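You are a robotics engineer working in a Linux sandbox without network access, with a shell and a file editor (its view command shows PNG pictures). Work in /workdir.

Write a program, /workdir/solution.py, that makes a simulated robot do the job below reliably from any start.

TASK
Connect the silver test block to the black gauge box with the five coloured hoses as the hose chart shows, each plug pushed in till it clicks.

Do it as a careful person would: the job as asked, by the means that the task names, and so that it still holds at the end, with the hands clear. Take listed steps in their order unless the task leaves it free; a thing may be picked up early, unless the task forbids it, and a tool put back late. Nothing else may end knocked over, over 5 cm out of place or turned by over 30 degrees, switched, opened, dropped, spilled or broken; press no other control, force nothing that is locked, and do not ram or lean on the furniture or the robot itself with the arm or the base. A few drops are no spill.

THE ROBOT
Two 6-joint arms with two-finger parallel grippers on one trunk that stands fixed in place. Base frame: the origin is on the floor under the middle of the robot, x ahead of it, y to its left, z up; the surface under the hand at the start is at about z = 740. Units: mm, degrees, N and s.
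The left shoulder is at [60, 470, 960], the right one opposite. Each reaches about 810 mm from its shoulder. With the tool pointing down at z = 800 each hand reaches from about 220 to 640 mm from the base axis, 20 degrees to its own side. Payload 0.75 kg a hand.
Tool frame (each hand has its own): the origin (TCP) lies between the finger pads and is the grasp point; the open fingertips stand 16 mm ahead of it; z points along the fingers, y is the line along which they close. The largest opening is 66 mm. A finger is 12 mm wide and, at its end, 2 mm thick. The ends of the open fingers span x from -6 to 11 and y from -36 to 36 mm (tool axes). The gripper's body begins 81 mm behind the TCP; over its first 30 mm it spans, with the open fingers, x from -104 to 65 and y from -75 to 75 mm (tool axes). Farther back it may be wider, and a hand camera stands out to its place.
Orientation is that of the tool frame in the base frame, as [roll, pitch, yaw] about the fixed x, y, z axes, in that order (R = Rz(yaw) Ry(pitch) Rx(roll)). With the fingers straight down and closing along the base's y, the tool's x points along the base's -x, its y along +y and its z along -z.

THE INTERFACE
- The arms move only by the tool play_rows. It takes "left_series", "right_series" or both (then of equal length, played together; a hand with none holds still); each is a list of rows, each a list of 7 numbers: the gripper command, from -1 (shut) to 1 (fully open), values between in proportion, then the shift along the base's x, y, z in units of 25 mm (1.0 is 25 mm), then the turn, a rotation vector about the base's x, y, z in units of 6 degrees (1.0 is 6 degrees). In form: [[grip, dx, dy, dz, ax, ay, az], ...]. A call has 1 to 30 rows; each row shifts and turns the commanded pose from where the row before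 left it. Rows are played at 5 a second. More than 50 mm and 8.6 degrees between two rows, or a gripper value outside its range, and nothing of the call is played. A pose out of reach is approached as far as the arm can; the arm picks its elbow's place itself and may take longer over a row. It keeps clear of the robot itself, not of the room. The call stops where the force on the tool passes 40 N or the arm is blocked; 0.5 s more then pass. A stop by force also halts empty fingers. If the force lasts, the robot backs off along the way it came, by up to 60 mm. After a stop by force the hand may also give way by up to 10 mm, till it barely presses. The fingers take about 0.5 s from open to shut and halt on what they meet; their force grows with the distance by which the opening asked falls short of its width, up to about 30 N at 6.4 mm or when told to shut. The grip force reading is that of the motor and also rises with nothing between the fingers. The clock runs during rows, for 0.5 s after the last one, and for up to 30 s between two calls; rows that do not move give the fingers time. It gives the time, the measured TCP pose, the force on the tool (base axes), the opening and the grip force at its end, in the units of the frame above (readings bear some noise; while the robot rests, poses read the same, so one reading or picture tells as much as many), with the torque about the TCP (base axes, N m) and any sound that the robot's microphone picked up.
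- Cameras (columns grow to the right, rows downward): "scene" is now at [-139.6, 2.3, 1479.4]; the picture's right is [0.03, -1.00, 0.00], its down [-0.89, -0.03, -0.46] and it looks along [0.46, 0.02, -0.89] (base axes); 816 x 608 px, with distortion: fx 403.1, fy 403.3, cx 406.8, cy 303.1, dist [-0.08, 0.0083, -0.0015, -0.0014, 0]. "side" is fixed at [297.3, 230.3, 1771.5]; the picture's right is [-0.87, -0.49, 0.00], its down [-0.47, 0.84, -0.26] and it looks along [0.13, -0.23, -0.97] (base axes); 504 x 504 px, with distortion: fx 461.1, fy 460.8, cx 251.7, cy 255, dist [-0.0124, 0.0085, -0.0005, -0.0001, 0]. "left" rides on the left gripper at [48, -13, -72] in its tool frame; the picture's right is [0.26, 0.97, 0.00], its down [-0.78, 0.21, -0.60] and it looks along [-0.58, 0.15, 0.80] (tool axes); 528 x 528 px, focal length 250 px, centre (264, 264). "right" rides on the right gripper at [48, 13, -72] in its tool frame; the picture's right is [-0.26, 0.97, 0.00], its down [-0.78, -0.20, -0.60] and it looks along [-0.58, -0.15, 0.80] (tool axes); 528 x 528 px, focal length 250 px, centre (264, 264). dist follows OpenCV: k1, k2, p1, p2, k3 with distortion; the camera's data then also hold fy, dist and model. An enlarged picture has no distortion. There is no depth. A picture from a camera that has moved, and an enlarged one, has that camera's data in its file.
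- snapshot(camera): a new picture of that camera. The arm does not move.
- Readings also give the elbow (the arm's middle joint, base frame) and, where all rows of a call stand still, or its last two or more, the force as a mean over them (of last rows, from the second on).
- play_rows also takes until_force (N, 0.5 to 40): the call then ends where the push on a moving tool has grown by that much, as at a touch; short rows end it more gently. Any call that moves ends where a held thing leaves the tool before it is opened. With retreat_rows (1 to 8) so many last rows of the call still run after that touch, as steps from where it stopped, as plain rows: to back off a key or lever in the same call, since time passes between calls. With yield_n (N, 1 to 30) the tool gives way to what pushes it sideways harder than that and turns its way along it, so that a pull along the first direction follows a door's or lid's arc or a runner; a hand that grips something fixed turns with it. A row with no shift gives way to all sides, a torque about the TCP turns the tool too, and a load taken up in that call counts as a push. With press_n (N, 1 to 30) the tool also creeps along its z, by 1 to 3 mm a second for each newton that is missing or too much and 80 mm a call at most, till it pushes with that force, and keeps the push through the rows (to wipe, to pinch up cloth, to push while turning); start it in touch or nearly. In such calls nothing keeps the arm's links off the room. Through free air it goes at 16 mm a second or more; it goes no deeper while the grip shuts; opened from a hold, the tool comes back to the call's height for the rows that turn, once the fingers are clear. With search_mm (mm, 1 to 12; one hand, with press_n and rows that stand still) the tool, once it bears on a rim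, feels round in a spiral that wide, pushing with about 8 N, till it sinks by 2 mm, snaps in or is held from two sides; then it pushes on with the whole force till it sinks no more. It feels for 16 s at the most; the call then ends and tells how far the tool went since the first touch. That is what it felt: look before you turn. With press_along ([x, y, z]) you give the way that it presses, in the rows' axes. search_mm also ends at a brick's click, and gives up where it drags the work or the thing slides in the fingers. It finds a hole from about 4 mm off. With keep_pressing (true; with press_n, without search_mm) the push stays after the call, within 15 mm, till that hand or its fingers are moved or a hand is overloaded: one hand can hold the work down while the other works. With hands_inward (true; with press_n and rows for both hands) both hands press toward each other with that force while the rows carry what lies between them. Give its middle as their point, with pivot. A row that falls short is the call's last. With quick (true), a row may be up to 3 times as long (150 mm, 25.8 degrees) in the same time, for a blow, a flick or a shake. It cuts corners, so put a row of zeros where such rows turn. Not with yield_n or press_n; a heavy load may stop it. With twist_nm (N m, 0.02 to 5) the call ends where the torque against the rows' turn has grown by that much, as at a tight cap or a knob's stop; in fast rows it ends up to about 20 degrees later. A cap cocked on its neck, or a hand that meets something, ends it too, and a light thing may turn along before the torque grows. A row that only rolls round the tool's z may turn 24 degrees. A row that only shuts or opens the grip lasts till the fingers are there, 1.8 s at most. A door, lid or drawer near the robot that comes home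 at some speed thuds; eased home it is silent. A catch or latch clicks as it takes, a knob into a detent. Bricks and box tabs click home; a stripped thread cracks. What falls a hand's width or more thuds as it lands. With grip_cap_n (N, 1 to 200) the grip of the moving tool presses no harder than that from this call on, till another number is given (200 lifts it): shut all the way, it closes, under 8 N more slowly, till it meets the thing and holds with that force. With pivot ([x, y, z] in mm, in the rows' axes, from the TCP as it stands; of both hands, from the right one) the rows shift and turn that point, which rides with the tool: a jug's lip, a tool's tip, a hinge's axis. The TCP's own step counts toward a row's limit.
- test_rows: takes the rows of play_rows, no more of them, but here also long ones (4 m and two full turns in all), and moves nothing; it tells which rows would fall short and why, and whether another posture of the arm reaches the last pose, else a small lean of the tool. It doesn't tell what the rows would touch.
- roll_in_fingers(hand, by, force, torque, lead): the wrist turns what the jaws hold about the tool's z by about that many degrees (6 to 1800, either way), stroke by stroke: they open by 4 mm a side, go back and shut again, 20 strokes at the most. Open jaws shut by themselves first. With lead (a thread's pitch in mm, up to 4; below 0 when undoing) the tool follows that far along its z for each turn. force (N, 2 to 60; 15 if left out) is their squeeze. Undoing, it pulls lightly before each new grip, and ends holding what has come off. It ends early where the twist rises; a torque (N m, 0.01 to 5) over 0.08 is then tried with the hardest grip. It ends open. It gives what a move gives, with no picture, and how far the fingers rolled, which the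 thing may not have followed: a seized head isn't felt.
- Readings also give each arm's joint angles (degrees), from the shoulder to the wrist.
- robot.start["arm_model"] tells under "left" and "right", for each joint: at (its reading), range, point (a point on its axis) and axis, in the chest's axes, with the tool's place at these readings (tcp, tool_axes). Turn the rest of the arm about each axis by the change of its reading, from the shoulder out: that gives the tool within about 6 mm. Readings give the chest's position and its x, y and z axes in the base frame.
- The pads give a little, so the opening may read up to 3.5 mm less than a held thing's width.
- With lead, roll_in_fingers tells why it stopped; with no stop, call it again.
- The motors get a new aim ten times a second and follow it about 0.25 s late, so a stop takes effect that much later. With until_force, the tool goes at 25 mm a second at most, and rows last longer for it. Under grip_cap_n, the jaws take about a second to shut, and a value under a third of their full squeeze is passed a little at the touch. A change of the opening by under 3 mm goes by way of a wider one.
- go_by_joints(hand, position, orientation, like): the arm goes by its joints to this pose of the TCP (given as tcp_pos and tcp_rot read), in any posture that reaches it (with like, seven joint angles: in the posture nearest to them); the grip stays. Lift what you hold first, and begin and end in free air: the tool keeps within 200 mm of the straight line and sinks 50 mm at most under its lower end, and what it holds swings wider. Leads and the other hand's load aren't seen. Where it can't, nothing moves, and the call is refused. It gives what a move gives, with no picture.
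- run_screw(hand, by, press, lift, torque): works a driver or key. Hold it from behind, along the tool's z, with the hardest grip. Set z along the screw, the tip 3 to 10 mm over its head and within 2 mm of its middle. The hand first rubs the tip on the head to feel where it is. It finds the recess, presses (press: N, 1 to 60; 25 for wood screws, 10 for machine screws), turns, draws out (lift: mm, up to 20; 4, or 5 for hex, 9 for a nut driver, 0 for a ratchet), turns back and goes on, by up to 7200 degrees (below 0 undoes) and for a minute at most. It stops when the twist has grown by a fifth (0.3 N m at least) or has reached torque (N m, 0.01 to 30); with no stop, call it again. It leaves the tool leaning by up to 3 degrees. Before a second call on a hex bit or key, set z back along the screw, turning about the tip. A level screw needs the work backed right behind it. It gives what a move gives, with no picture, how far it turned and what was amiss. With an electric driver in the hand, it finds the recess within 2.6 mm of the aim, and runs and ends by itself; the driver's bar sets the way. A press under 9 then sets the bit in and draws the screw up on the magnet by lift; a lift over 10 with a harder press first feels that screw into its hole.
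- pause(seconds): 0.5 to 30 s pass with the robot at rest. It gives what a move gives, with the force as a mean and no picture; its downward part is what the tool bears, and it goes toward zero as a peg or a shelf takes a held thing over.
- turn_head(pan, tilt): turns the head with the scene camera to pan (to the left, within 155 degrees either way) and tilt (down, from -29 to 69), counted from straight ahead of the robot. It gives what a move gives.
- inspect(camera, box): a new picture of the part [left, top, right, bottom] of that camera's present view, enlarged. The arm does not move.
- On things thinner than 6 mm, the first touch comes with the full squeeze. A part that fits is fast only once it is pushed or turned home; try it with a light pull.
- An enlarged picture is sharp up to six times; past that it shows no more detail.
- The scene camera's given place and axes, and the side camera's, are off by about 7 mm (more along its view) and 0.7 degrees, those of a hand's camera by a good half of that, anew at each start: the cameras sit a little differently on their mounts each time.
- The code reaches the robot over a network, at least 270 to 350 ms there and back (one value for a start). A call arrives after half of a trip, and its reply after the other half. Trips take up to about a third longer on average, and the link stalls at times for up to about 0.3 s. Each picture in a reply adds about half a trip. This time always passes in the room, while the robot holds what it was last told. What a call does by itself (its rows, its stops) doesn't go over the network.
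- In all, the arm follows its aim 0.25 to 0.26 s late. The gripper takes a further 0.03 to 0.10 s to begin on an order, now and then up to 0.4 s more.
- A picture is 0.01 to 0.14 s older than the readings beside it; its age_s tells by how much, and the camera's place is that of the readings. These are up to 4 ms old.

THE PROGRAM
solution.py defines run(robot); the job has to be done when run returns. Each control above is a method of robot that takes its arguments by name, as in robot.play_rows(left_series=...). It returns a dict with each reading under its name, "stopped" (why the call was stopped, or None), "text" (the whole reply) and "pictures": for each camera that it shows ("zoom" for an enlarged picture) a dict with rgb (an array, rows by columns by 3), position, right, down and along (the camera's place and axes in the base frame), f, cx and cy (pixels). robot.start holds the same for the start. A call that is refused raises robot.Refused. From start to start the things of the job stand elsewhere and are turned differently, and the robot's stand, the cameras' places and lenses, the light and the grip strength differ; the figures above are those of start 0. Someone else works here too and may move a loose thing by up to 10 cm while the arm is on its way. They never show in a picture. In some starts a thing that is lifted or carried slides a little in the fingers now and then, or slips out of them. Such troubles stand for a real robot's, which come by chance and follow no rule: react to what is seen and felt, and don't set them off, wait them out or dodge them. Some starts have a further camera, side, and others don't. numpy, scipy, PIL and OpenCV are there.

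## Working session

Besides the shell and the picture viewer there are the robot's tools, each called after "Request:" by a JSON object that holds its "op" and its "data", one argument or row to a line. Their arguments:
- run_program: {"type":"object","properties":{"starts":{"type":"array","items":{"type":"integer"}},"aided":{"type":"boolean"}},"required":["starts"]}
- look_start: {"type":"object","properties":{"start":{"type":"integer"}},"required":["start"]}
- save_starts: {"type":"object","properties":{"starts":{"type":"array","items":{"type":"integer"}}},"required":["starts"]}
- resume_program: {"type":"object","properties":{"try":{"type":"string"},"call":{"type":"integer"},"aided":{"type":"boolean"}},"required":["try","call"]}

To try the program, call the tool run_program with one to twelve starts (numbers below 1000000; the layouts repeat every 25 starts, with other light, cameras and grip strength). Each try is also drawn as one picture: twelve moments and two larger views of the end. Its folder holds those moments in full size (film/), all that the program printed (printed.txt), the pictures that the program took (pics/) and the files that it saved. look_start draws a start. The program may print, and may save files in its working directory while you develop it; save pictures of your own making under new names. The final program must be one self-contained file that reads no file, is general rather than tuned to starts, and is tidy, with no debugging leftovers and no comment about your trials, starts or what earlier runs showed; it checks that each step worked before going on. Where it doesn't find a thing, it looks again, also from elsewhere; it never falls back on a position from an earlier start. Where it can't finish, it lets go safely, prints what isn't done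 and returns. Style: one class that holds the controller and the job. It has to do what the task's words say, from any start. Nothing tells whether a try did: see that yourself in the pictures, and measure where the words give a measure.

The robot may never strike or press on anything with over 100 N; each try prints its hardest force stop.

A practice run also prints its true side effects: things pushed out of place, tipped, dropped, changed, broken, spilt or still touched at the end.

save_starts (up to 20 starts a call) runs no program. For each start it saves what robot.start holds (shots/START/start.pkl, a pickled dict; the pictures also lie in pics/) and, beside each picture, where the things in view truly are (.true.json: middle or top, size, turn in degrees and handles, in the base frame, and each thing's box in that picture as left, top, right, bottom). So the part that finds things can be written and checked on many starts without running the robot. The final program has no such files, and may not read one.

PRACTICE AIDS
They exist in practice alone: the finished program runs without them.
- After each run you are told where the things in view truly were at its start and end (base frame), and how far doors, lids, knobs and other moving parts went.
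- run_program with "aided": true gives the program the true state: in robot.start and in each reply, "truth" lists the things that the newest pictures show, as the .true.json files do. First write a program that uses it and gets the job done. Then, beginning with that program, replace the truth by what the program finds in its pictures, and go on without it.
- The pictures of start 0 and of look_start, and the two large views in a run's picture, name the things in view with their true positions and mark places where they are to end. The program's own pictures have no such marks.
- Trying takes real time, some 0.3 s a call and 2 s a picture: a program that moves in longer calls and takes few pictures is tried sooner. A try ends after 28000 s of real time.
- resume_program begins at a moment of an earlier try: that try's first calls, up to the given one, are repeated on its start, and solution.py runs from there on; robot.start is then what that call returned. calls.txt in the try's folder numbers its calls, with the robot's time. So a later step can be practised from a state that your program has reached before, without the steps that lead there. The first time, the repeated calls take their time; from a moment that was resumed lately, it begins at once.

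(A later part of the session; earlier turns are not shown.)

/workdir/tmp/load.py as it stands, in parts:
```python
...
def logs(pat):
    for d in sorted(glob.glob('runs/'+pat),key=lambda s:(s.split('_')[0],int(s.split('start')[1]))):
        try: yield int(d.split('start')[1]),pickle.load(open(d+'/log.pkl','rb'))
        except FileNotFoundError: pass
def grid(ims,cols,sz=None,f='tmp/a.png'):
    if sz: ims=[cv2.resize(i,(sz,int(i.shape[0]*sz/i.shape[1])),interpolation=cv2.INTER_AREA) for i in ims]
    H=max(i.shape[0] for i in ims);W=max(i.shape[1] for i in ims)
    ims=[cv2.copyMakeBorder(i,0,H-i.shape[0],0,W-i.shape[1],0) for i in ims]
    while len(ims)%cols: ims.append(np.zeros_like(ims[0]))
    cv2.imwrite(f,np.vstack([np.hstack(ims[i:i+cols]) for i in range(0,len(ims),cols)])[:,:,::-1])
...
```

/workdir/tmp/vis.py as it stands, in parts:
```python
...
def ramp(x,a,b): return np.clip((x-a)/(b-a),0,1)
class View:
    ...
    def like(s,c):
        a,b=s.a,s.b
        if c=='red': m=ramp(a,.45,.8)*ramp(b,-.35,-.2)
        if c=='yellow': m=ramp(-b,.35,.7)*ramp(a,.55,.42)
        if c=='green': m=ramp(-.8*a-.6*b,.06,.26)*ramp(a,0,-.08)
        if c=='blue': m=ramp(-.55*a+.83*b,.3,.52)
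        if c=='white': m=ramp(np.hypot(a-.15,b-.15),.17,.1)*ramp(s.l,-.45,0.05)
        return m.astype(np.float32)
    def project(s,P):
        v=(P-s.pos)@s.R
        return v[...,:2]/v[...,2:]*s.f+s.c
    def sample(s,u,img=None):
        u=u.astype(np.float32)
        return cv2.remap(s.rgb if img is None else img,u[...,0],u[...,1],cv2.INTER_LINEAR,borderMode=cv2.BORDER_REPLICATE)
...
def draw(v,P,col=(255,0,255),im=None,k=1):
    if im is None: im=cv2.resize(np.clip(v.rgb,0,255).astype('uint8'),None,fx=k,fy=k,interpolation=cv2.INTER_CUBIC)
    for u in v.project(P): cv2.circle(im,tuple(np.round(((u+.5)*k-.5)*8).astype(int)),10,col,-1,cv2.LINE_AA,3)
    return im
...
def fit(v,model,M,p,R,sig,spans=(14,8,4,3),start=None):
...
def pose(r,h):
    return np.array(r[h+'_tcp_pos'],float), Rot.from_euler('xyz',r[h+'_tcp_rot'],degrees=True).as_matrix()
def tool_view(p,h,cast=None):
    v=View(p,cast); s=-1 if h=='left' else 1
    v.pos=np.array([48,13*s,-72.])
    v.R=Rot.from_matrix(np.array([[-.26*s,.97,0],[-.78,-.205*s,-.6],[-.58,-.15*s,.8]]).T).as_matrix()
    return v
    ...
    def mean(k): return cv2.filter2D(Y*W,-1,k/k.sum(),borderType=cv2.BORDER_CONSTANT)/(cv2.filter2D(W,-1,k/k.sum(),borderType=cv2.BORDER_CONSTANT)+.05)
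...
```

View /workdir/tmp/a.png

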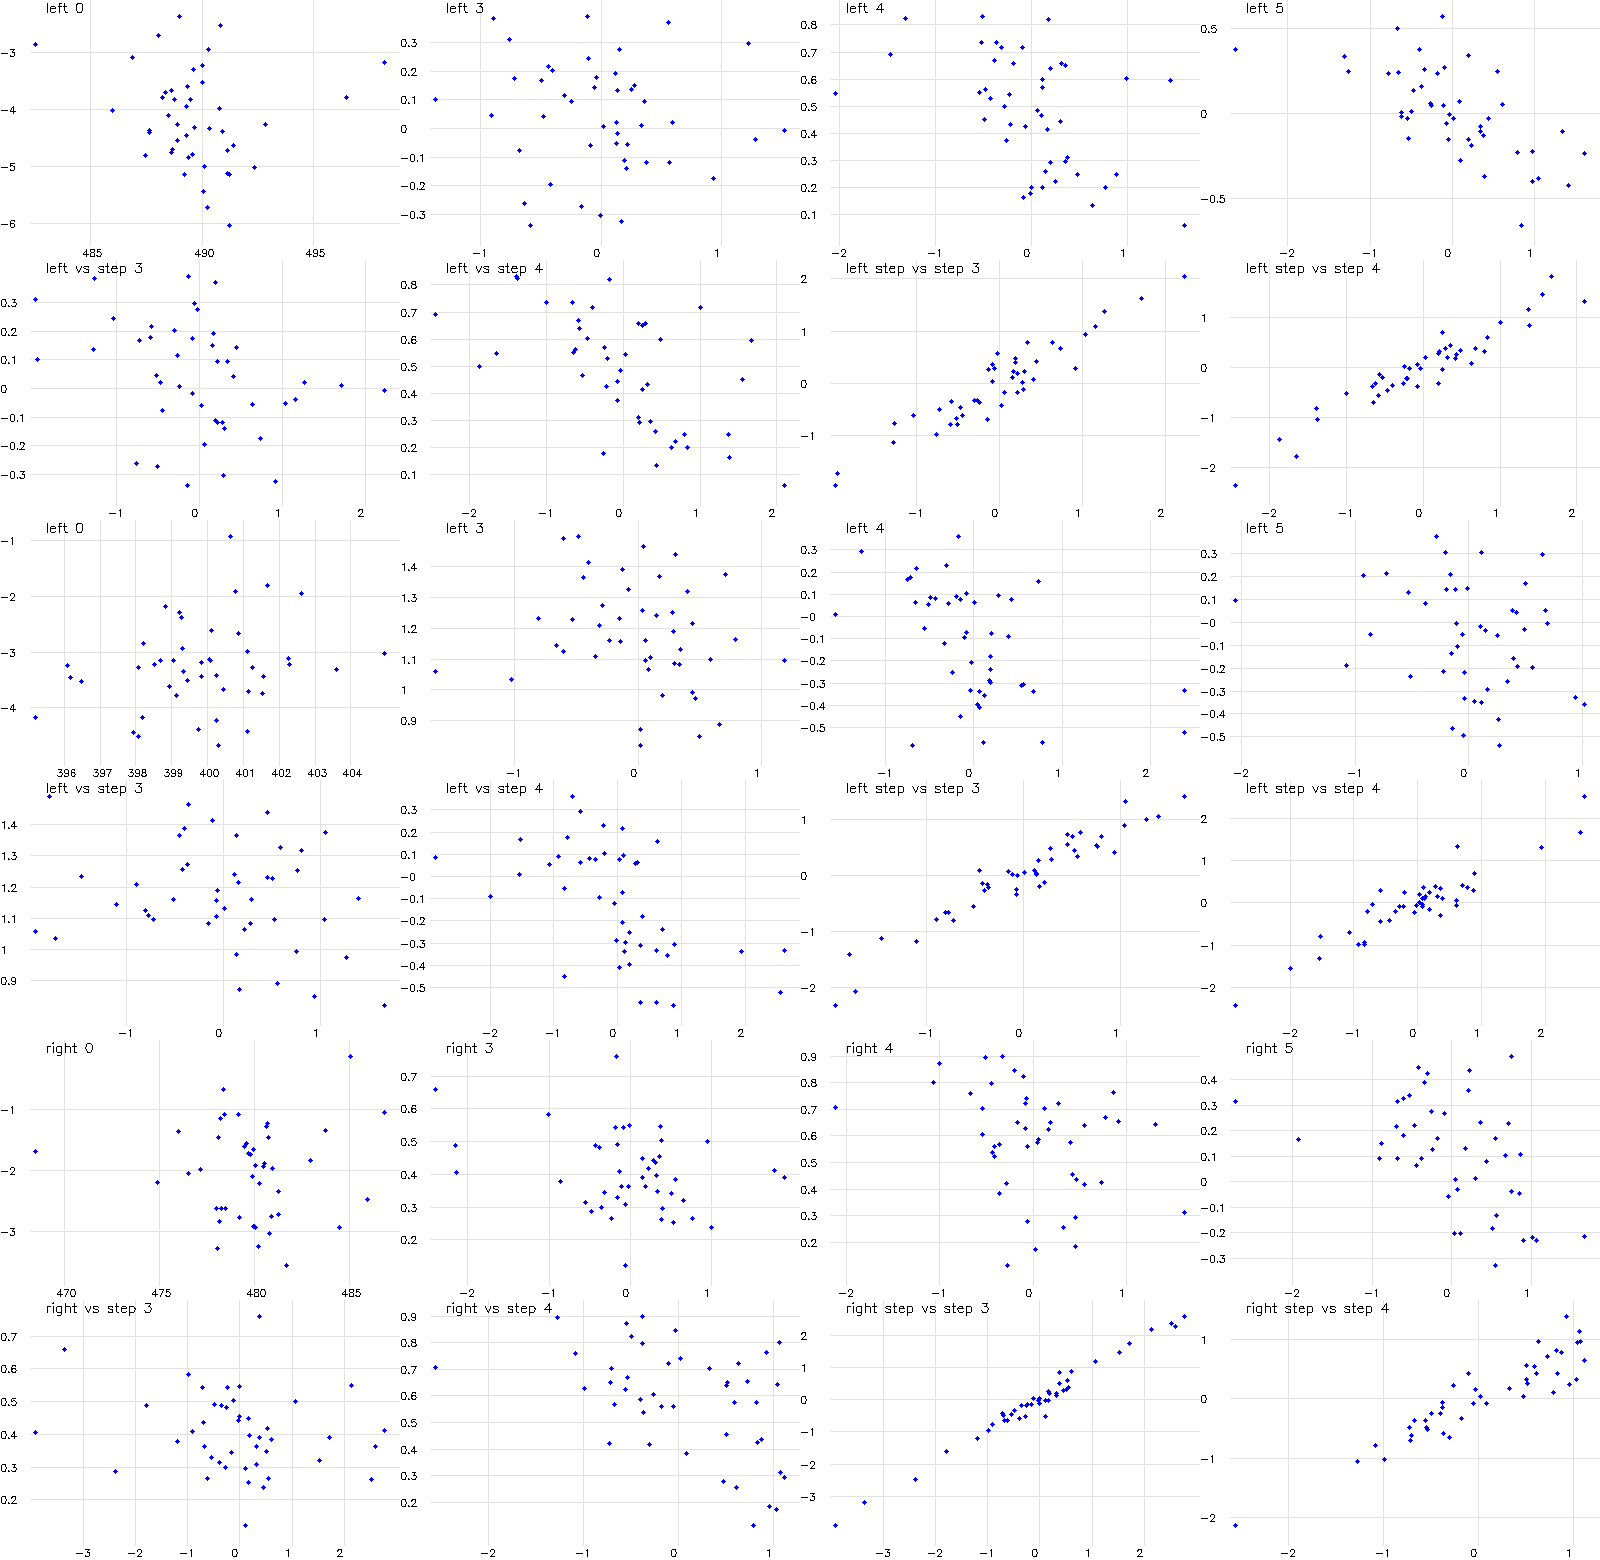

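```bash
cd /workdir
cat > tmp/reach.py <<'E'
import json,glob,numpy as np
L={}
for s in range(25):
    d={}
    for f in glob.glob(f'shots/{s}/pics/*.true.json'):
        for t in json.load(open(f))['things']:
            if 'block' in t['name'] or 'box' in t['name']: d[t['name'][:3]]=t
    o='%2d '%s
    for k,sh,pitch,dep in (('sil',470,50,40),('bla',-470,55,45)):
        if k not in d: o+=' '*44; continue
        t=d[k]; yaw=(t['yaw']+90+90)%180-90; n=np.array([np.cos(np.radians(yaw)),np.sin(np.radians(yaw))]); l=np.array([-n[1],n[0]])
        S=[np.array(t['centre'][:2])-n*(dep+14)+l*pitch*(2-i) for i in range(5)]
        o+='%s %4d %4d %3d '%(k,*t['centre'][:2],yaw)+' '.join('%d'%np.linalg.norm(p-[60,sh]) for p in S)+' (%d) | '%np.linalg.norm(S[4 if sh>0 else 0]-[60,-sh])
    print(o)
E
python3 tmp/reach.py; cat tmp/sv1.py | head -50; python3 -c "
import pickle;print(pickle.load(open('shots/0/start.pkl','rb'))['arm_model']['left'])"
```

```text
 0                                             bla  551 -132   8 605 572 543 519 499 (652) | 
 1 sil  612  133  12 539 573 608 646 685 (717) |                                             
 2                                             bla  515  -73 -10 662 614 568 524 481 (594) | 
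 3                                             bla  510  -90  -8 642 596 551 508 468 (601) | 
 4 sil  623  267   2 516 530 548 570 596 (816) |                                             
 5 sil  576  241  22 456 491 528 567 608 (781) |                                             
 6                                             bla  553  -34  -5 707 662 618 577 538 (590) | 
 7                                                                                         
 8                                             bla  529  -81   6 633 595 561 529 502 (599) | 
 9 sil  491  166   0 428 454 484 517 552 (655) |                                             
10 sil  508  184  -4 440 460 484 512 543 (679) |                                             
11 sil  578  283  -9 486 489 497 510 527 (800) |                                             
12 sil  554  289   8 435 455 479 506 537 (795) |                                             
13                                             bla  524 -159 -13 610 564 520 478 439 (666) | 
14                                             bla  512 -126  -4 608 565 525 487 453 (626) | 
15 sil  482  121   3 441 474 509 546 585 (614) |                                             
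16                                             bla  507  -74  -6 649 603 559 516 477 (586) | 
17                                             bla  568  -81   5 660 624 590 560 534 (626) | 
18                                             bla  589 -225 -10 610 571 535 503 475 (756) | 
19 sil  526  225  -5 443 458 477 500 527 (723) |                                             
20                                                                                         
21 sil  590   93   7 544 576 611 648 686 (669) |                                             
22                                             bla  559 -139   0 622 585 550 519 492 (665) | 
23 sil  572   69   6 543 576 612 650 689 (638) |                                             
24                                             bla  564  -36  -2 706 663 623 584 548 (597) | 
import sys; sys.path.insert(0,'tmp')
from load import *
np.set_printoptions(precision=2,suppress=True,linewidth=200)
def proj(p,P):
    v=(np.array(P,float)-p['position'])@np.array([p['right'],p['down'],p['along']]).T
    return v[...,:2]/v[...,2:]*p['f']+[p['cx'],p['cy']]
def mosaic(pics,z):
    x,y=np.meshgrid(np.arange(700,150,-1.),np.arange(520,-520,-1.),indexing='ij')
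    P=np.dstack([x,y,np.full_like(x,z)]);out=np.zeros(x.shape+(3,),np.uint8)
    for p in pics:
        u=proj(p,P).astype(np.float32);h,w=p['rgb'].shape[:2]
        ok=(u[...,0]>=0)&(u[...,0]<=w-1)&(u[...,1]>=0)&(u[...,1]<=h-1)
        out[ok]=cv2.remap(p['rgb'],u[...,0],u[...,1],cv2.INTER_LINEAR)[ok]
    return out
ims=[]
for s,L in logs('007*'):
    P=[l[2] for l in L if l[0]=='pic']
    if s==25: print([(p['rgb'].shape,p['f']) for p in P[:4]])
    ims.append(mosaic(P[1:3],748))
grid(ims,3,640)
grid([[l[2] for l in L if l[0]=='pic'][k]['rgb'] for s,L in logs('007*') if s in(25,31) for k in (1,3)],2,f='tmp/b.png')
{'at': [50.5, 9.28, 0.0, 75.31, 0.01, 96.02, 50.38], 'range': [[-175.0, 175.0], [-104.0, 70.0], [0.0, 0.0], [2.0, 178.0], [-175.0, 175.0], [-105.0, 126.0], [-175.0, 175.0]], 'point': [[60.0, 470.0, -48.0], [60.0, 470.0, 0.0], [60.0, 470.0, 0.0], [128.2, 387.3, 286.5], [254.8, 233.7, 305.3], [318.1, 156.8, 314.7], [317.4, 157.7, 210.0]], 'axis': [[0.0, 0.0, -1.0], [0.7717, 0.636, 0.0], [0.0, 0.0, 0.0], [0.7717, 0.636, 0.0], [-0.6332, 0.7682, -0.0942], [0.7717, 0.636, -0.0001], [0.0069, -0.0082, 0.9999]], 'slides': [False, False, False, False, False, False, False], 'tcp': [316.8, 158.5, 115.0], 'tool_axes': [[-1.0, 0.0014, 0.0061], [0.0014, 1.0, 0.0081], [-0.0061, 0.0082, -0.9999]]}
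```

```bash
cd /workdir; cat > tmp/g1.py <<'E'
exec(open('tmp/vis.py').read()); exec(open('tmp/load.py').read())
ims=[]
for s,L in logs('007*'):
    P=[l for l in L if l[0]=='pic']
    if s in(25,28,31):
        for k in (4,5,6,7):
            p=P[k][2]; v=tool_view(p,P[k][1]); g=P[k][3][P[k][1]+'_finger_gap']/2
            im=draw(v,np.array([[x,y,16.] for x in(-6,0,6,11) for y in(-g,g)])); ims.append(im)
grid(ims,4,400)
E
python3 tmp/g1.py; ls runs/006_start0/pics | head -40 | tr '\n' ' '
```

```text
000_left.json 000_left.png 000_right.json 000_right.png 000_scene.json 000_scene.png 000_side.json 000_side.png 003_scene.json 003_scene.png 004_zoom.json 004_zoom.png 005_zoom.json 005_zoom.png 006_left.json 006_left.png 007_right.json 007_right.png 013_left.json 013_left.png 014_right.json 014_right.png 021_left.json 021_left.png 022_right.json 022_right.png 023_zoom.json 023_zoom.png 024_zoom.json 024_zoom.png 030_left.json 030_left.png 031_right.json 031_right.png 034_left.json 034_left.png 035_right.json 035_right.png 037_zoom.json 037_zoom.png 
```

View /workdir/tmp/a.png

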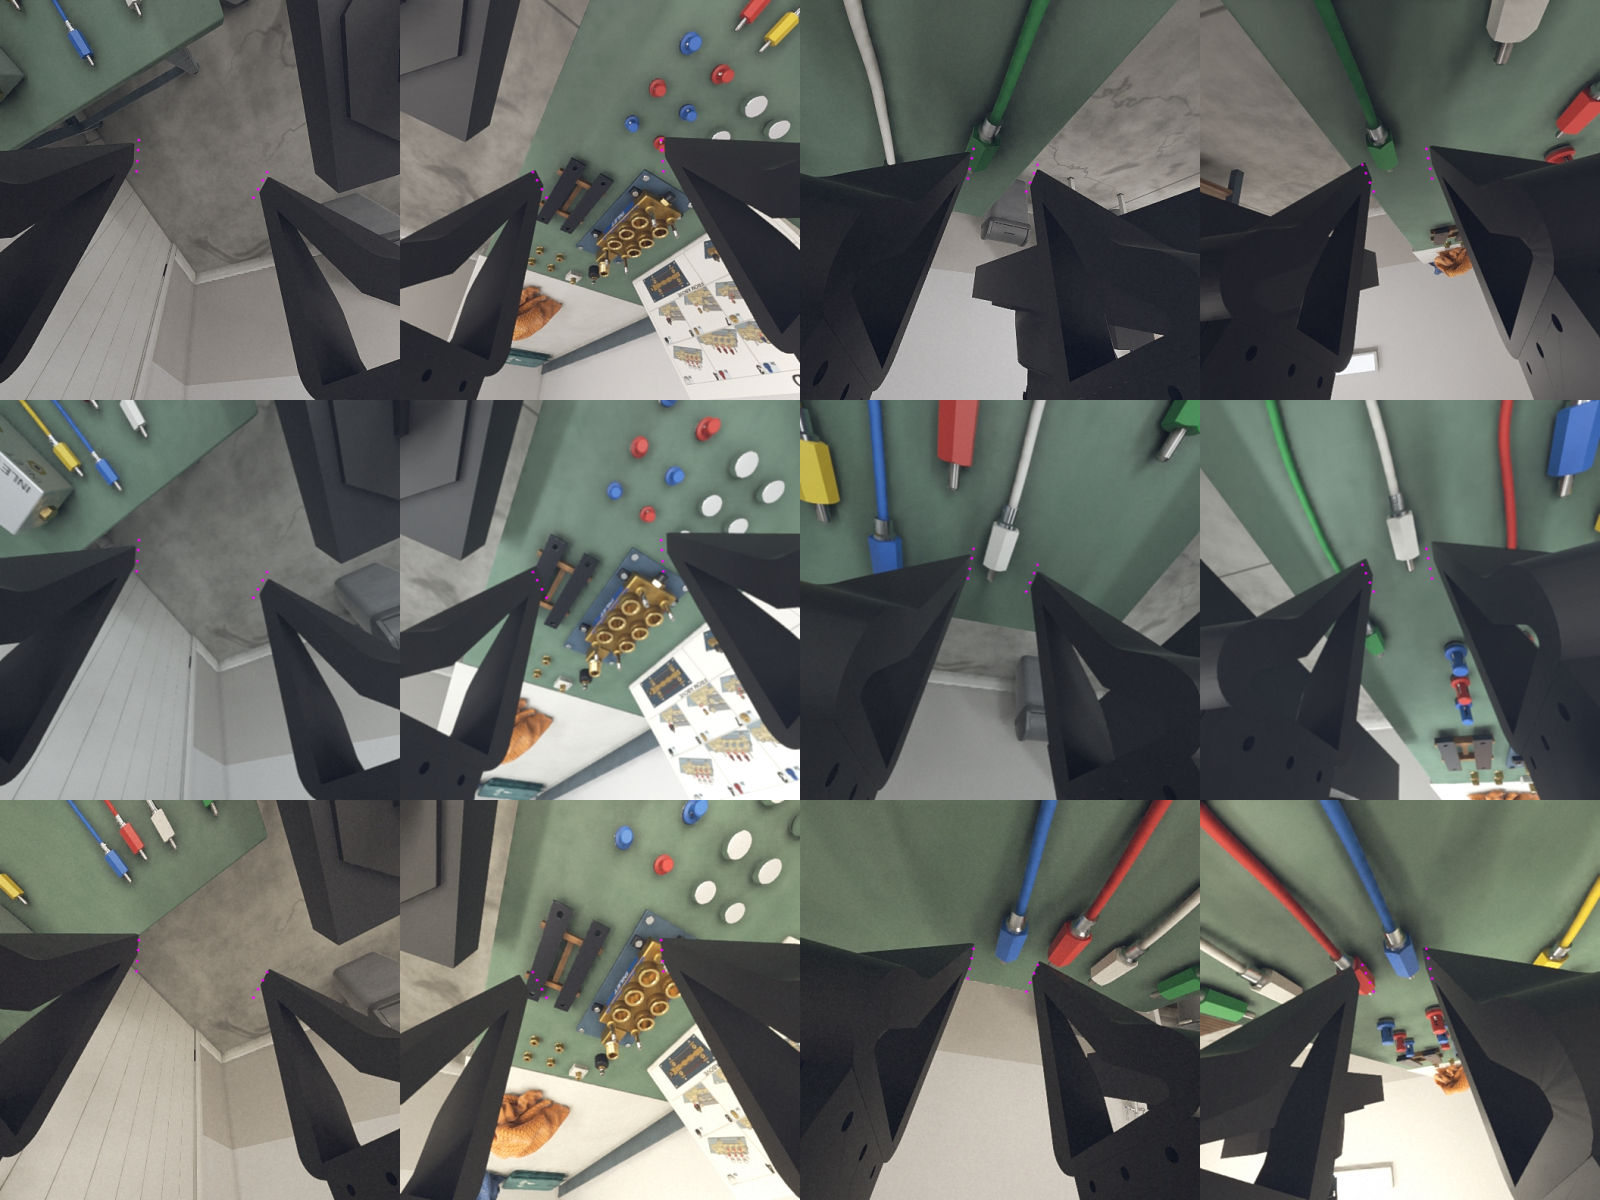

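```bash
cd /workdir; cat > tmp/g2.py <<'E'
exec(open('tmp/vis.py').read()); exec(open('tmp/load.py').read())
ims=[];acc=[]
for s in range(25):
    st=pickle.load(open(f'shots/{s}/start.pkl','rb'))
    for h in('left','right'):
        im=st['pictures'][h]['rgb']
        if h=='right': im=im[:,::-1]
        acc.append(im.astype(float))
        if s in(2,7,11): ims.append(cv2.resize(np.clip(im[130:400,70:450]*1.6,0,255).astype('uint8'),None,fx=2,fy=2,interpolation=cv2.INTER_CUBIC))
grid(ims,2)
E
python3 tmp/g2.py
```

```text
(no output)
```

View /workdir/tmp/a.png

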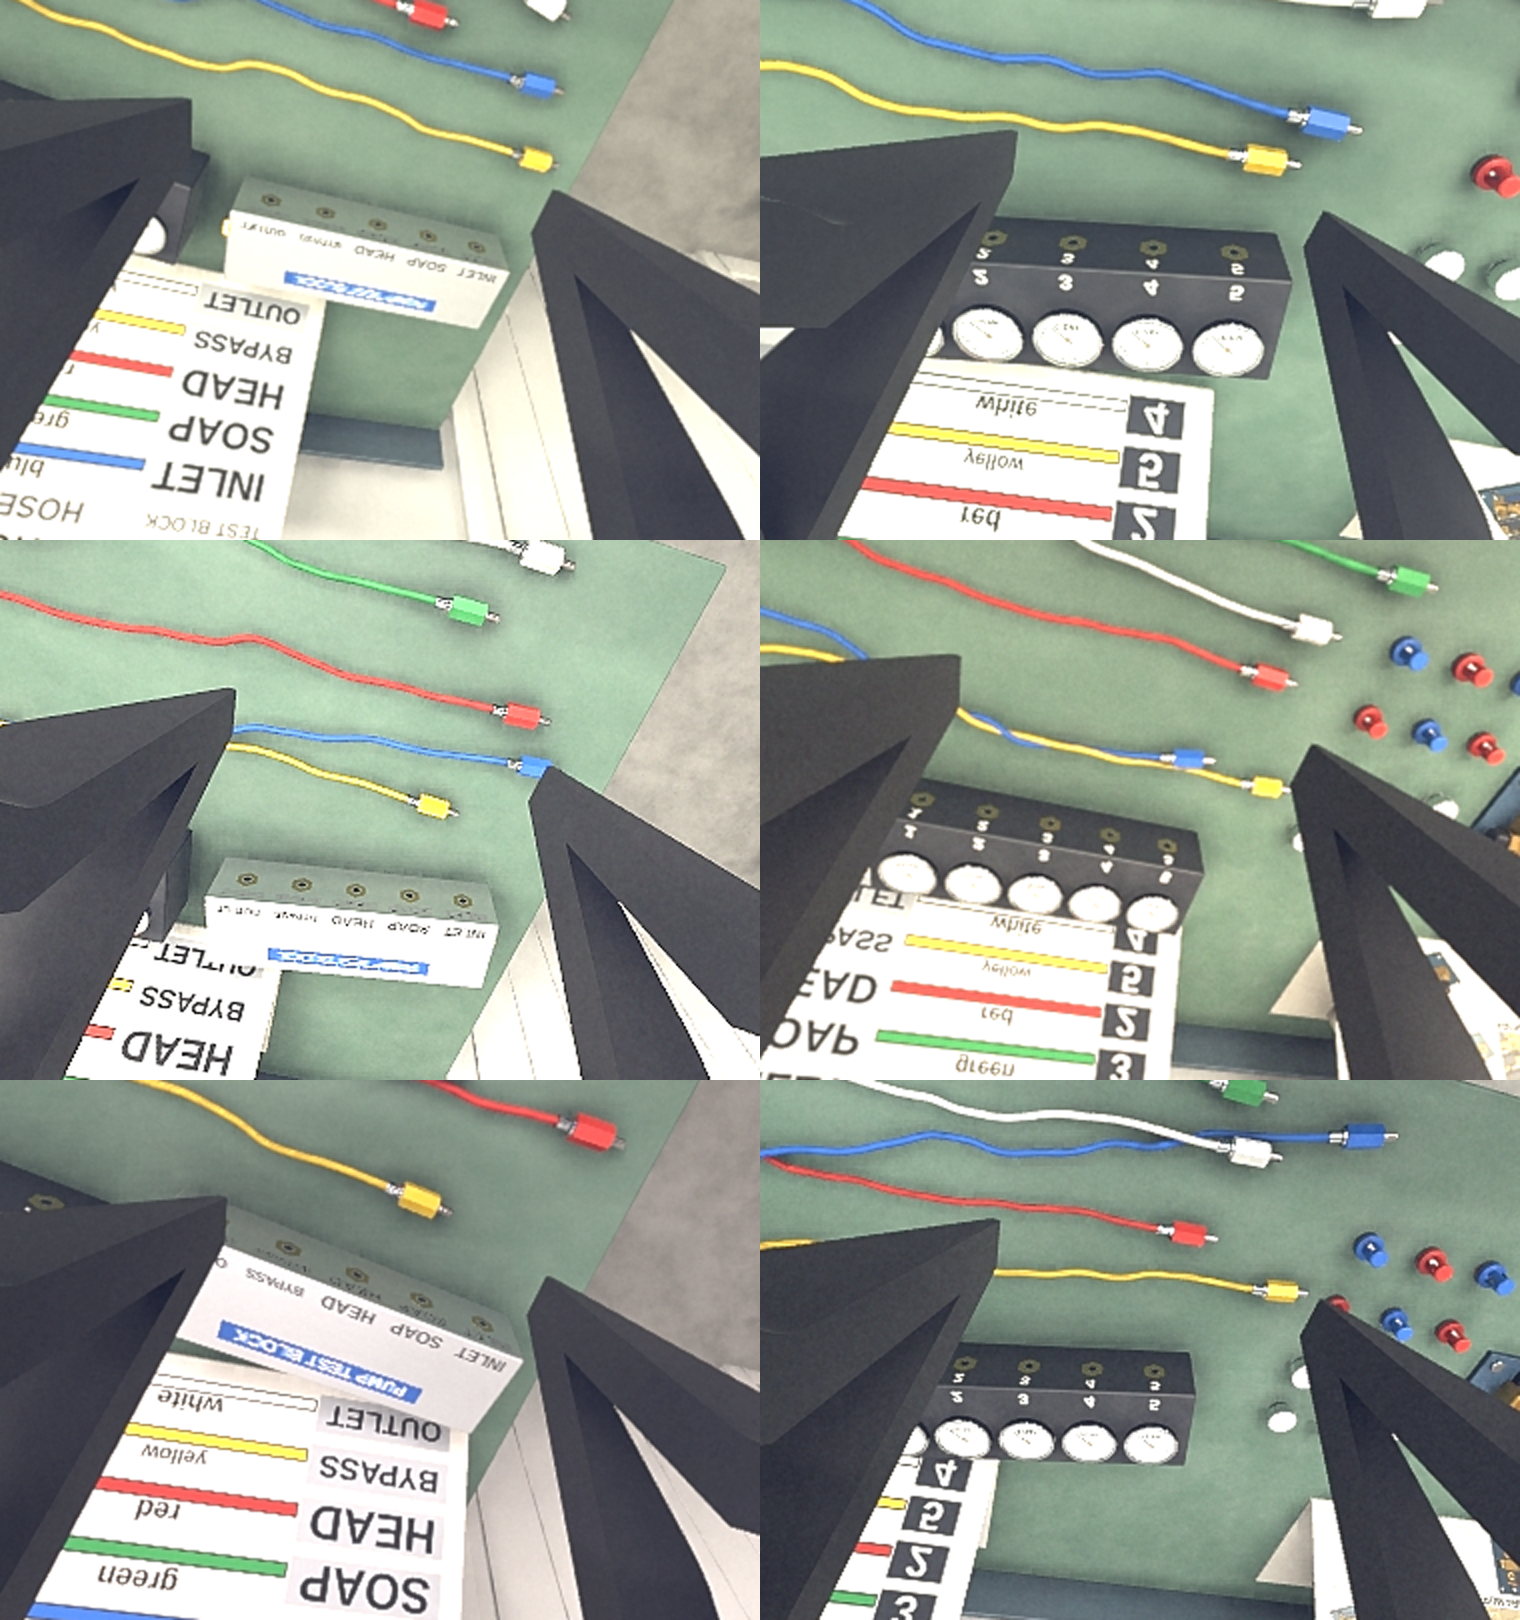

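```bash
cd /workdir; cat > tmp/g3.py <<'E'
exec(open('tmp/vis.py').read()); exec(open('tmp/load.py').read())
from scipy.optimize import least_squares
def fingers(par,g=33):
    xa,xb,k1,k2,k3,th,z0=par; P=[];T=[];O=[];K=[]
    for s in(-1,1):
        for i,(a,d,o,ts) in enumerate((([xa,s*g,z0],[xb-xa,0,0],[0,-s,1],np.linspace(.2,.8,8)),([xb,s*g,z0],[-k1,0,-1],[-1,-s,0],np.linspace(3,35,16)),([xa,s*(g+th),z0],[k2,s*k3,-1],[1,0,1],np.linspace(2,22,16)))):
            for t in ts: P.append(np.array(a)+t*np.array(d,float));T.append(np.array(d)/np.linalg.norm(d));O.append(o);K.append(i+3*(s>0))
    return np.array(P),np.array(T),np.array(O,float),np.array(K)
def calib(v,par,g=33):
    P,T,O,K=fingers(par,g)
    l=cv2.GaussianBlur(v.rgb.mean(2),(0,0),1); ref=np.percentile(v.sample(v.project(P-O*4)[None],l),50)
    M=ramp(np.log(l+5),np.log(ref+5)+.55,np.log(ref+5)+.25).astype(np.float32)
    u=v.project(P); n=v.project(P+O*.1)-u; t=v.project(P+T*.1)-u; t/=np.linalg.norm(t,axis=1)[:,None]; n-=t*(n*t).sum(1)[:,None]; n/=np.linalg.norm(n,axis=1)[:,None]
    D=np.array([(x,y,z) for x in np.arange(-9,9.1,1) for y in np.arange(-9,9.1,1) for z in(-6,-3,0,3,6)])@v.R.T
    U=v.project(P[None]+D[:,None]); S=(v.sample(U-3*n,M)-v.sample(U+3*n,M)).mean(1)
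    return fit(v,lambda e:(P,T,O,K),M,np.zeros(3),np.eye(3),np.r_[6,6,6,np.radians([.3,.3,.3])],spans=(6,4,3,3),start=(D[S.argmax()],np.eye(3)))
V=[]
for s in range(25):
    st=pickle.load(open(f'shots/{s}/start.pkl','rb'))
    for h in('left','right'):
        v=View(st['pictures'][h],np.zeros(2)); p,R=pose(st,h); v.pos=R.T@(v.pos-p); v.R=R.T@v.R; V.append(v)
print(V[0].pos,V[0].R.T,V[1].pos,V[1].R.T)
par=np.array([6,-6,.25,.45,.35,2,16.])
for it in range(4):
    F=[calib(v,par) for v in V]
    def res(x):
        P=fingers(np.r_[x[:6],16])[0]; out=[]
        for i,(v,(p,R,q,d)) in enumerate(zip(V,F)):
            out.append(((v.project(P@R.T+x[6+3*i:9+3*i])-d['q'])*d['n']).sum(1)*np.sqrt(d['w']))
        return np.r_[np.concatenate(out),x[6:].reshape(-1,3).mean(0)*[10,0,0],(x[5]-2)*3]
    x=least_squares(res,np.r_[par[:6],np.ravel([f[0] for f in F])],loss='soft_l1',f_scale=.5,max_nfev=8).x; par[:6]=x[:6]
    D=x[6:].reshape(-1,3); print(par,'mean',D[::2].mean(0),D[1::2].mean(0),'sd',D.std(0),np.round([f[2] for f in F],2).min(),np.median([f[2] for f in F]))
print(np.round([f[2] for f in F],2)); print(np.median([f[3]['sd'] for f in F],0))
o=np.argsort([f[2] for f in F])[[0,1,2,25]]
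grid([draw(V[i],F[i][3]['P']@F[i][1].T+F[i][0],k=2)[250:800,100:950] for i in o],2,700)
E
time python3 tmp/g3.py
```

```text
[ 48.15 -13.05 -72.17] [[ 0.26  0.97  0.  ]
 [-0.78  0.21 -0.6 ]
 [-0.58  0.15  0.8 ]] [ 49.16  12.27 -72.8 ] [[-0.25  0.97  0.  ]
 [-0.78 -0.2  -0.6 ]
 [-0.58 -0.15  0.8 ]]
[12.24  0.18  0.21  0.43  0.1   2.12 16.  ] mean [-3.49  1.08  0.8 ] [-4.84 -2.98  1.25] sd [3.41 3.16 4.46] 0.14 0.2989610703482952
[ 4.91 -6.04  0.2   0.34  0.18  4.27 16.  ] mean [ 4.82 -0.21 -1.74] [ 3.85 -0.77 -2.27] sd [2.56 2.6  3.91] 0.0 0.36452002602158107
[ 5.47 -5.98  0.2   0.25  0.36  4.32 16.  ] mean [ 3.46  0.33 -2.53] [ 3.35 -0.91 -2.61] sd [2.71 2.64 3.94] 0.38 0.45733785507418
[ 8.18 -2.87  0.2   0.21  0.44  2.35 16.  ] mean [ 1.1  -0.05 -1.74] [ 0.52 -1.   -1.26] sd [2.92 2.5  3.87] 0.44 0.5698714193828573
[0.59 0.6  0.62 0.57 0.48 0.64 0.54 0.52 0.61 0.61 0.6  0.64 0.5  0.54 0.63 0.53 0.59 0.47 0.57 0.46 0.58 0.57 0.52 0.65 0.49 0.58 0.44 0.58 0.53 0.57 0.61 0.47 0.57 0.55 0.45 0.6  0.62 0.44 0.58
 0.64 0.59 0.59 0.57 0.55 0.62 0.56 0.55 0.48 0.59 0.52]
[0.11 0.13 0.33 0.   0.   0.  ]
real	0m14.281s
user	0m17.560s
sys	0m1.063s
```

View /workdir/tmp/a.png

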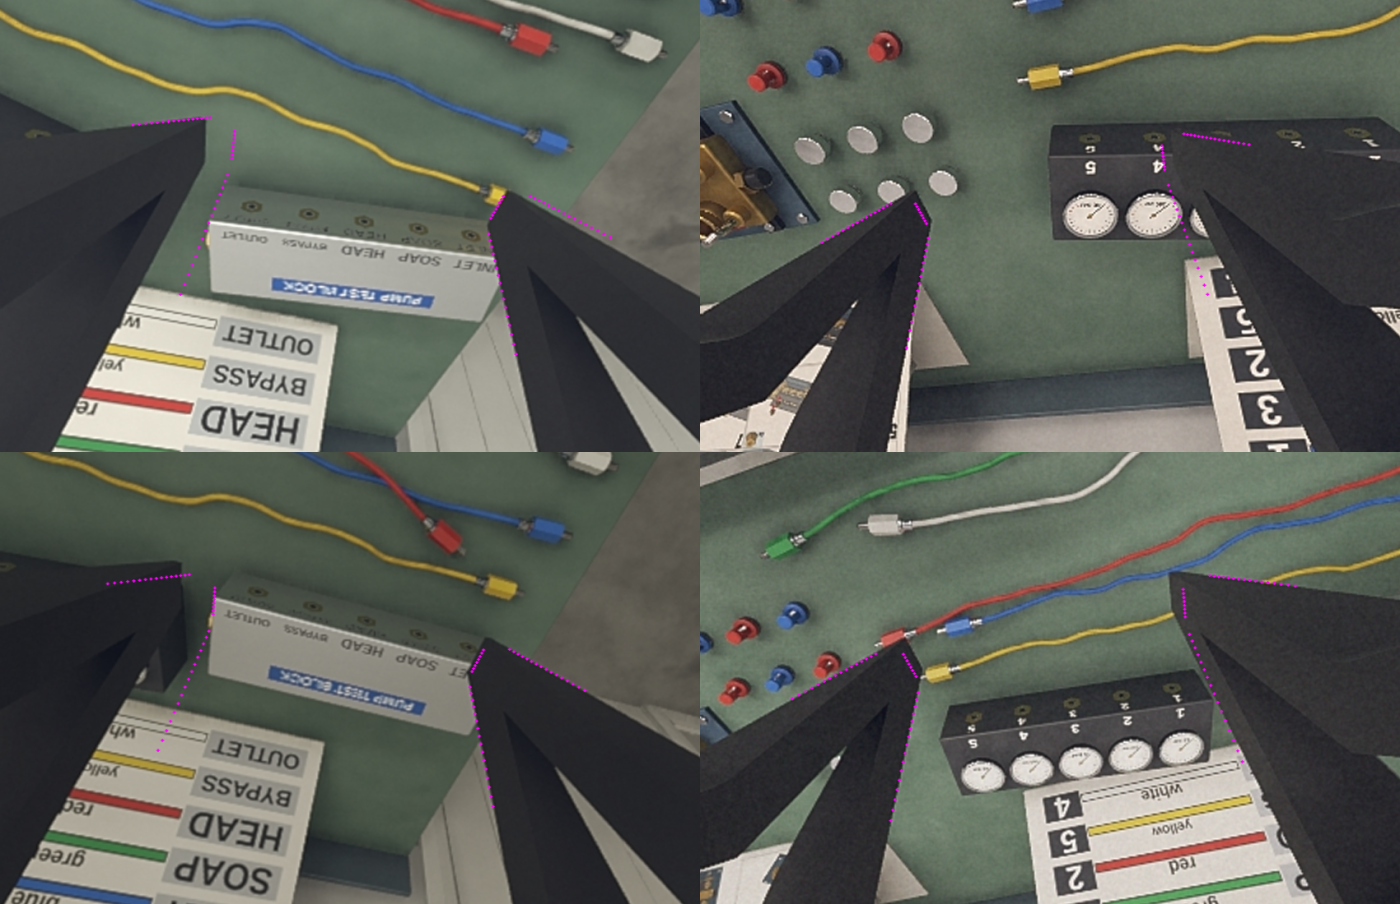

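```bash
cd /workdir; cat > tmp/g3.py <<'E'
exec(open('tmp/vis.py').read()); exec(open('tmp/load.py').read())
from scipy.optimize import least_squares
# per finger (near, far): tip y, tip y slope, front x0, front slope, rear x0, rear slope
def fingers(par,side):
    P=[];T=[];O=[];K=[]
    for f,s in enumerate((side,-side)):
        y0,ys,xb,k1,xa,k2=par[6*f:6*f+6]
        for i,(a,d,o,ts) in enumerate((([0,s*y0,16],[1,s*ys,0],[0,-s,1],np.linspace(-3.5,3.5,8)),([xb,s*33,16],[-k1,0,-1],[-1,-s,0],np.linspace(3,28,14)),([xa,s*35,16],[k2,s*.4,-1],[1,0,1],np.linspace(2,22,14)))):
            for t in ts: P.append(np.array(a)+t*np.array(d,float));T.append(np.array(d)/np.linalg.norm(d));O.append(o);K.append(i+3*f)
    return np.array(P),np.array(T),np.array(O,float),np.array(K)
def calib(v,par,spans):
    P,T,O,K=fingers(par,v.side)
    l=cv2.GaussianBlur(v.rgb.mean(2),(0,0),1); ref=np.percentile(v.sample(v.project(P*[1,1.2,1]-[0,0,12])[None],l),50)
    M=ramp(np.log(l+5),np.log(ref+5)+.55,np.log(ref+5)+.25).astype(np.float32)
    u=v.project(P); n=v.project(P+O*.1)-u; t=v.project(P+T*.1)-u; t/=np.linalg.norm(t,axis=1)[:,None]; n-=t*(n*t).sum(1)[:,None]; n/=np.linalg.norm(n,axis=1)[:,None]
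    D=np.array([(x,y,z) for x in np.arange(-9,9.1,1) for y in np.arange(-9,9.1,1) for z in(-9,-6,-3,0,3,6,9)])@v.R.T
    U=v.project(P[None]+D[:,None]); S=(v.sample(U-4*n,M)-v.sample(U+4*n,M)).mean(1)
    return fit(v,lambda e:(P,T,O,K),M,np.zeros(3),np.eye(3),np.r_[6,6,6,np.radians([.3,.3,.3])],spans=spans,start=(D[S.argmax()],np.eye(3)))
V=[]
for s in range(25):
    st=pickle.load(open(f'shots/{s}/start.pkl','rb'))
    for h in('left','right'):
        v=tool_view(st['pictures'][h],h,np.zeros(2)); v.side=-1 if h=='left' else 1; V.append(v)
par=np.array([32,0,-6,.2,6,.21]*2)
for it in range(5):
    F=[calib(v,par,(8,6) if it<3 else (6,4,3)) for v in V]; ok=np.argsort([-f[2] for f in F])[:36]
    def res(x):
        out=[]
        for i,k in enumerate(ok):
            v=V[k];p,R,q,d=F[k]; P=fingers(x[:12],v.side)[0]
            out.append(((v.project(P@R.T+x[12+3*i:15+3*i])-d['q'])*d['n']).sum(1)*np.sqrt(d['w']))
        D=x[12:].reshape(-1,3)*[[1,V[k].side,1] for k in ok]
        return np.r_[np.concatenate(out),D.mean(0)*30]
    x=least_squares(res,np.r_[par,np.ravel([F[k][0] for k in ok])],loss='soft_l1',f_scale=1,max_nfev=10).x; par=x[:12]
    D=x[12:].reshape(-1,3); print(par,'sd',D.std(0),np.median([f[2] for f in F]))
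print(np.round([f[2] for f in F],2)); print(np.median([f[3]['sd'] for f in F],0)); print(np.mean([f[0] for f in F[::2]],0),np.mean([f[0] for f in F[1::2]],0),F[0][0],F[1][0])
o=np.argsort([f[2] for f in F])[[0,1,4,25]]
grid([draw(V[i],F[i][3]['P']@F[i][1].T+F[i][0],k=2)[250:800,100:950] for i in o],2,700)
E
time python3 tmp/g3.py
```

```text
[31.9  -0.01 -6.3   0.09  5.94  0.21 31.48 -0.03 -5.53  0.21  5.86  0.21] sd [2.88 2.3  4.36] 0.6026315152586634
[32.52 -0.01 -2.88  0.09  8.22  0.22 33.08 -0.04 -1.52  0.21  8.28  0.21] sd [2.87 2.1  4.31] 0.8072066362569219
[32.46 -0.08 -3.34  0.09  8.14  0.21 33.41 -0.15 -1.32  0.21  8.27  0.21] sd [2.89 2.19 4.33] 0.7822311850571839
[32.43 -0.08 -3.4   0.08  8.18  0.21 33.47 -0.15 -1.2   0.21  8.33  0.21] sd [2.81 2.18 4.29] 0.7897856777528581
[32.43 -0.08 -3.41  0.08  8.18  0.21 33.48 -0.16 -1.19  0.21  8.32  0.21] sd [2.81 2.18 4.29] 0.7883563595667207
[0.85 0.78 0.88 0.69 0.7  0.78 0.89 0.62 0.87 0.76 0.88 0.8  0.82 0.72 0.87 0.79 0.73 0.66 0.74 0.6  0.86 0.82 0.88 0.79 0.85 0.87 0.88 0.58 0.68 0.73 0.91 0.65 0.76 0.57 0.52 0.75 0.8  0.54 0.9
 0.73 0.86 0.83 0.89 0.65 0.85 0.72 0.8  0.59 0.9  0.79]
[0.09 0.11 0.26 0.   0.   0.  ]
[ 0.18 -0.8  -0.17] [-0.29  0.15  0.5 ] [ 0.67 -1.73  5.93] [ 1.92 -1.67 -3.  ]
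real	1m8.106s
user	1m9.040s
sys	0m1.165s
```

View /workdir/tmp/a.png

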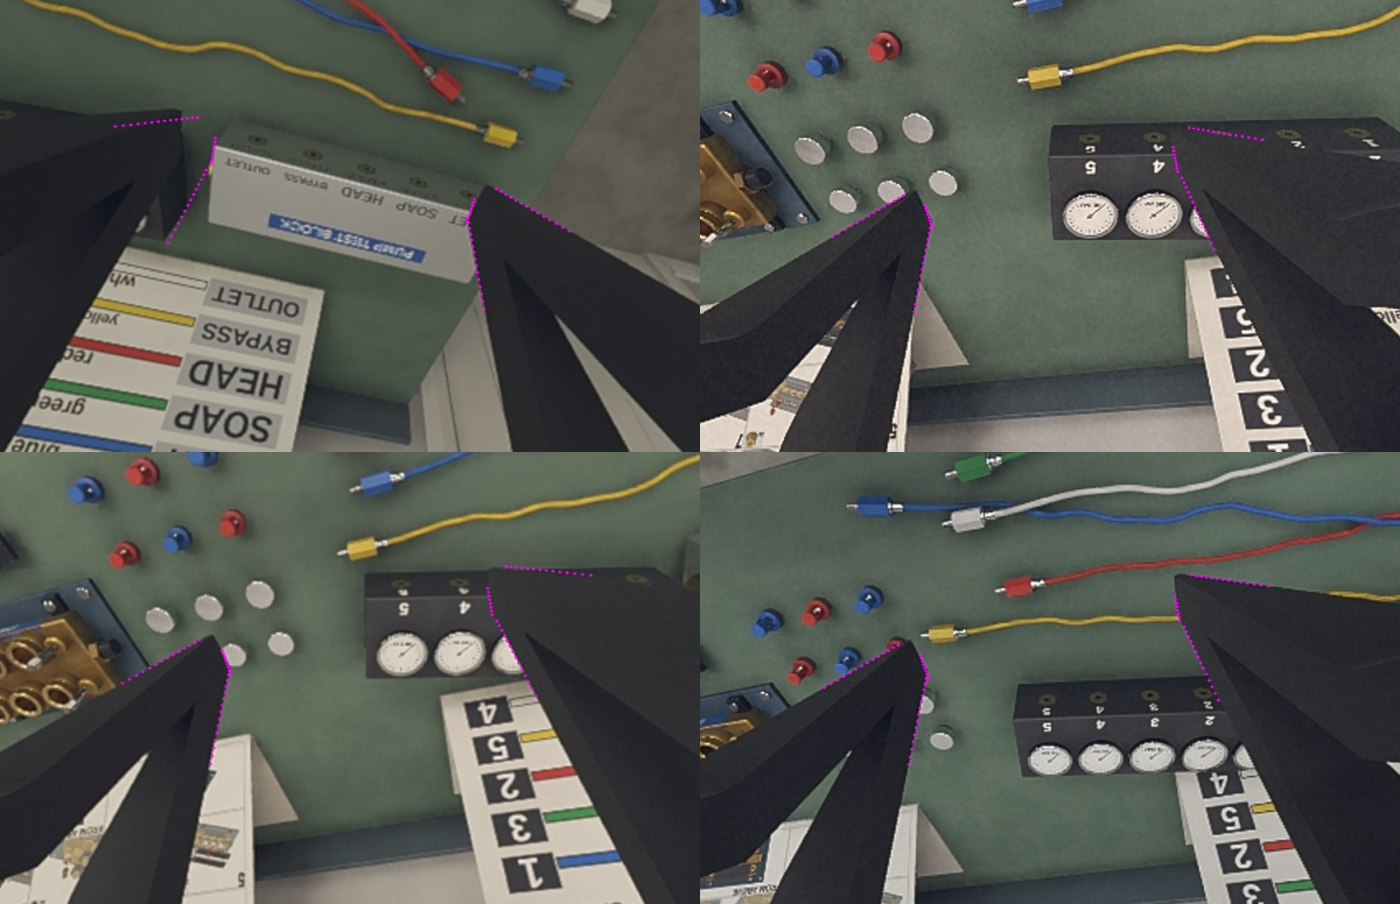

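```bash
cd /workdir
cat > tmp/g4.py <<'E'
exec(open('tmp/vis.py').read()); exec(open('tmp/load.py').read())
L=pickle.load(open('runs/013_start0/log.pkl','rb')); F=np.diag([-1.,1,-1]); ims=[]
for h,off in (('left',[0.67,-1.73,5.93]),('right',[1.92,-1.67,-3.])):
    P=[l[2] for l in L if l[0]=='pic' and l[1]==h]; cast=View(P[0]).cast
    for k in (1,4):
        v=tool_view(P[k],h,cast); v.pos=v.pos-off
        p,R,q,d=fit(v,plug_edges,v.like('yellow'),np.array([3,0,10.]),F,np.r_[6,3,6,np.radians([3,15,2])],spans=(40,40,25,14,8,4,3))
        print(h,v.f,p,Rot.from_matrix(F@R).as_euler('xyz',degrees=True),q,d['sd'][:3],np.degrees(d['sd'][3:]),'tip',p+R[:,0]*24)
        im=draw(v,d['P']@R.T+p,k=2); a=np.linspace(0,6.28,30); im=draw(v,np.c_[24+0*a,3*np.cos(a),3*np.sin(a)]@R.T+p,(0,255,255),im,2); ims.append(im)
grid(ims,2,800)
E
python3 tmp/g4.py
```

```text
left 660.0 [ 4.45  0.7  10.65] [-0.38 -0.22  0.6 ] 0.6126402968997614 [0.16 0.04 0.25] [0.25 0.42 0.15] tip [-19.54   0.95  10.56]
left 999.9 [ 3.59  1.09 12.15] [ 0.82 -1.9   0.2 ] 0.4072883056452844 [0.16 0.04 0.23] [0.18 1.09 0.21] tip [-20.4    1.17  11.35]
right 660.0 [-0.02 -1.57 12.61] [-2.59  1.76 -0.26] 0.5661088522756278 [0.19 0.06 0.26] [0.25 0.4  0.16] tip [-24.01  -1.68  13.35]
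right 999.9 [-0.17 -1.61 12.78] [-2.59  1.63 -0.06] 0.5265610263989513 [0.12 0.03 0.16] [0.15 0.27 0.1 ] tip [-24.16  -1.63  13.46]
```

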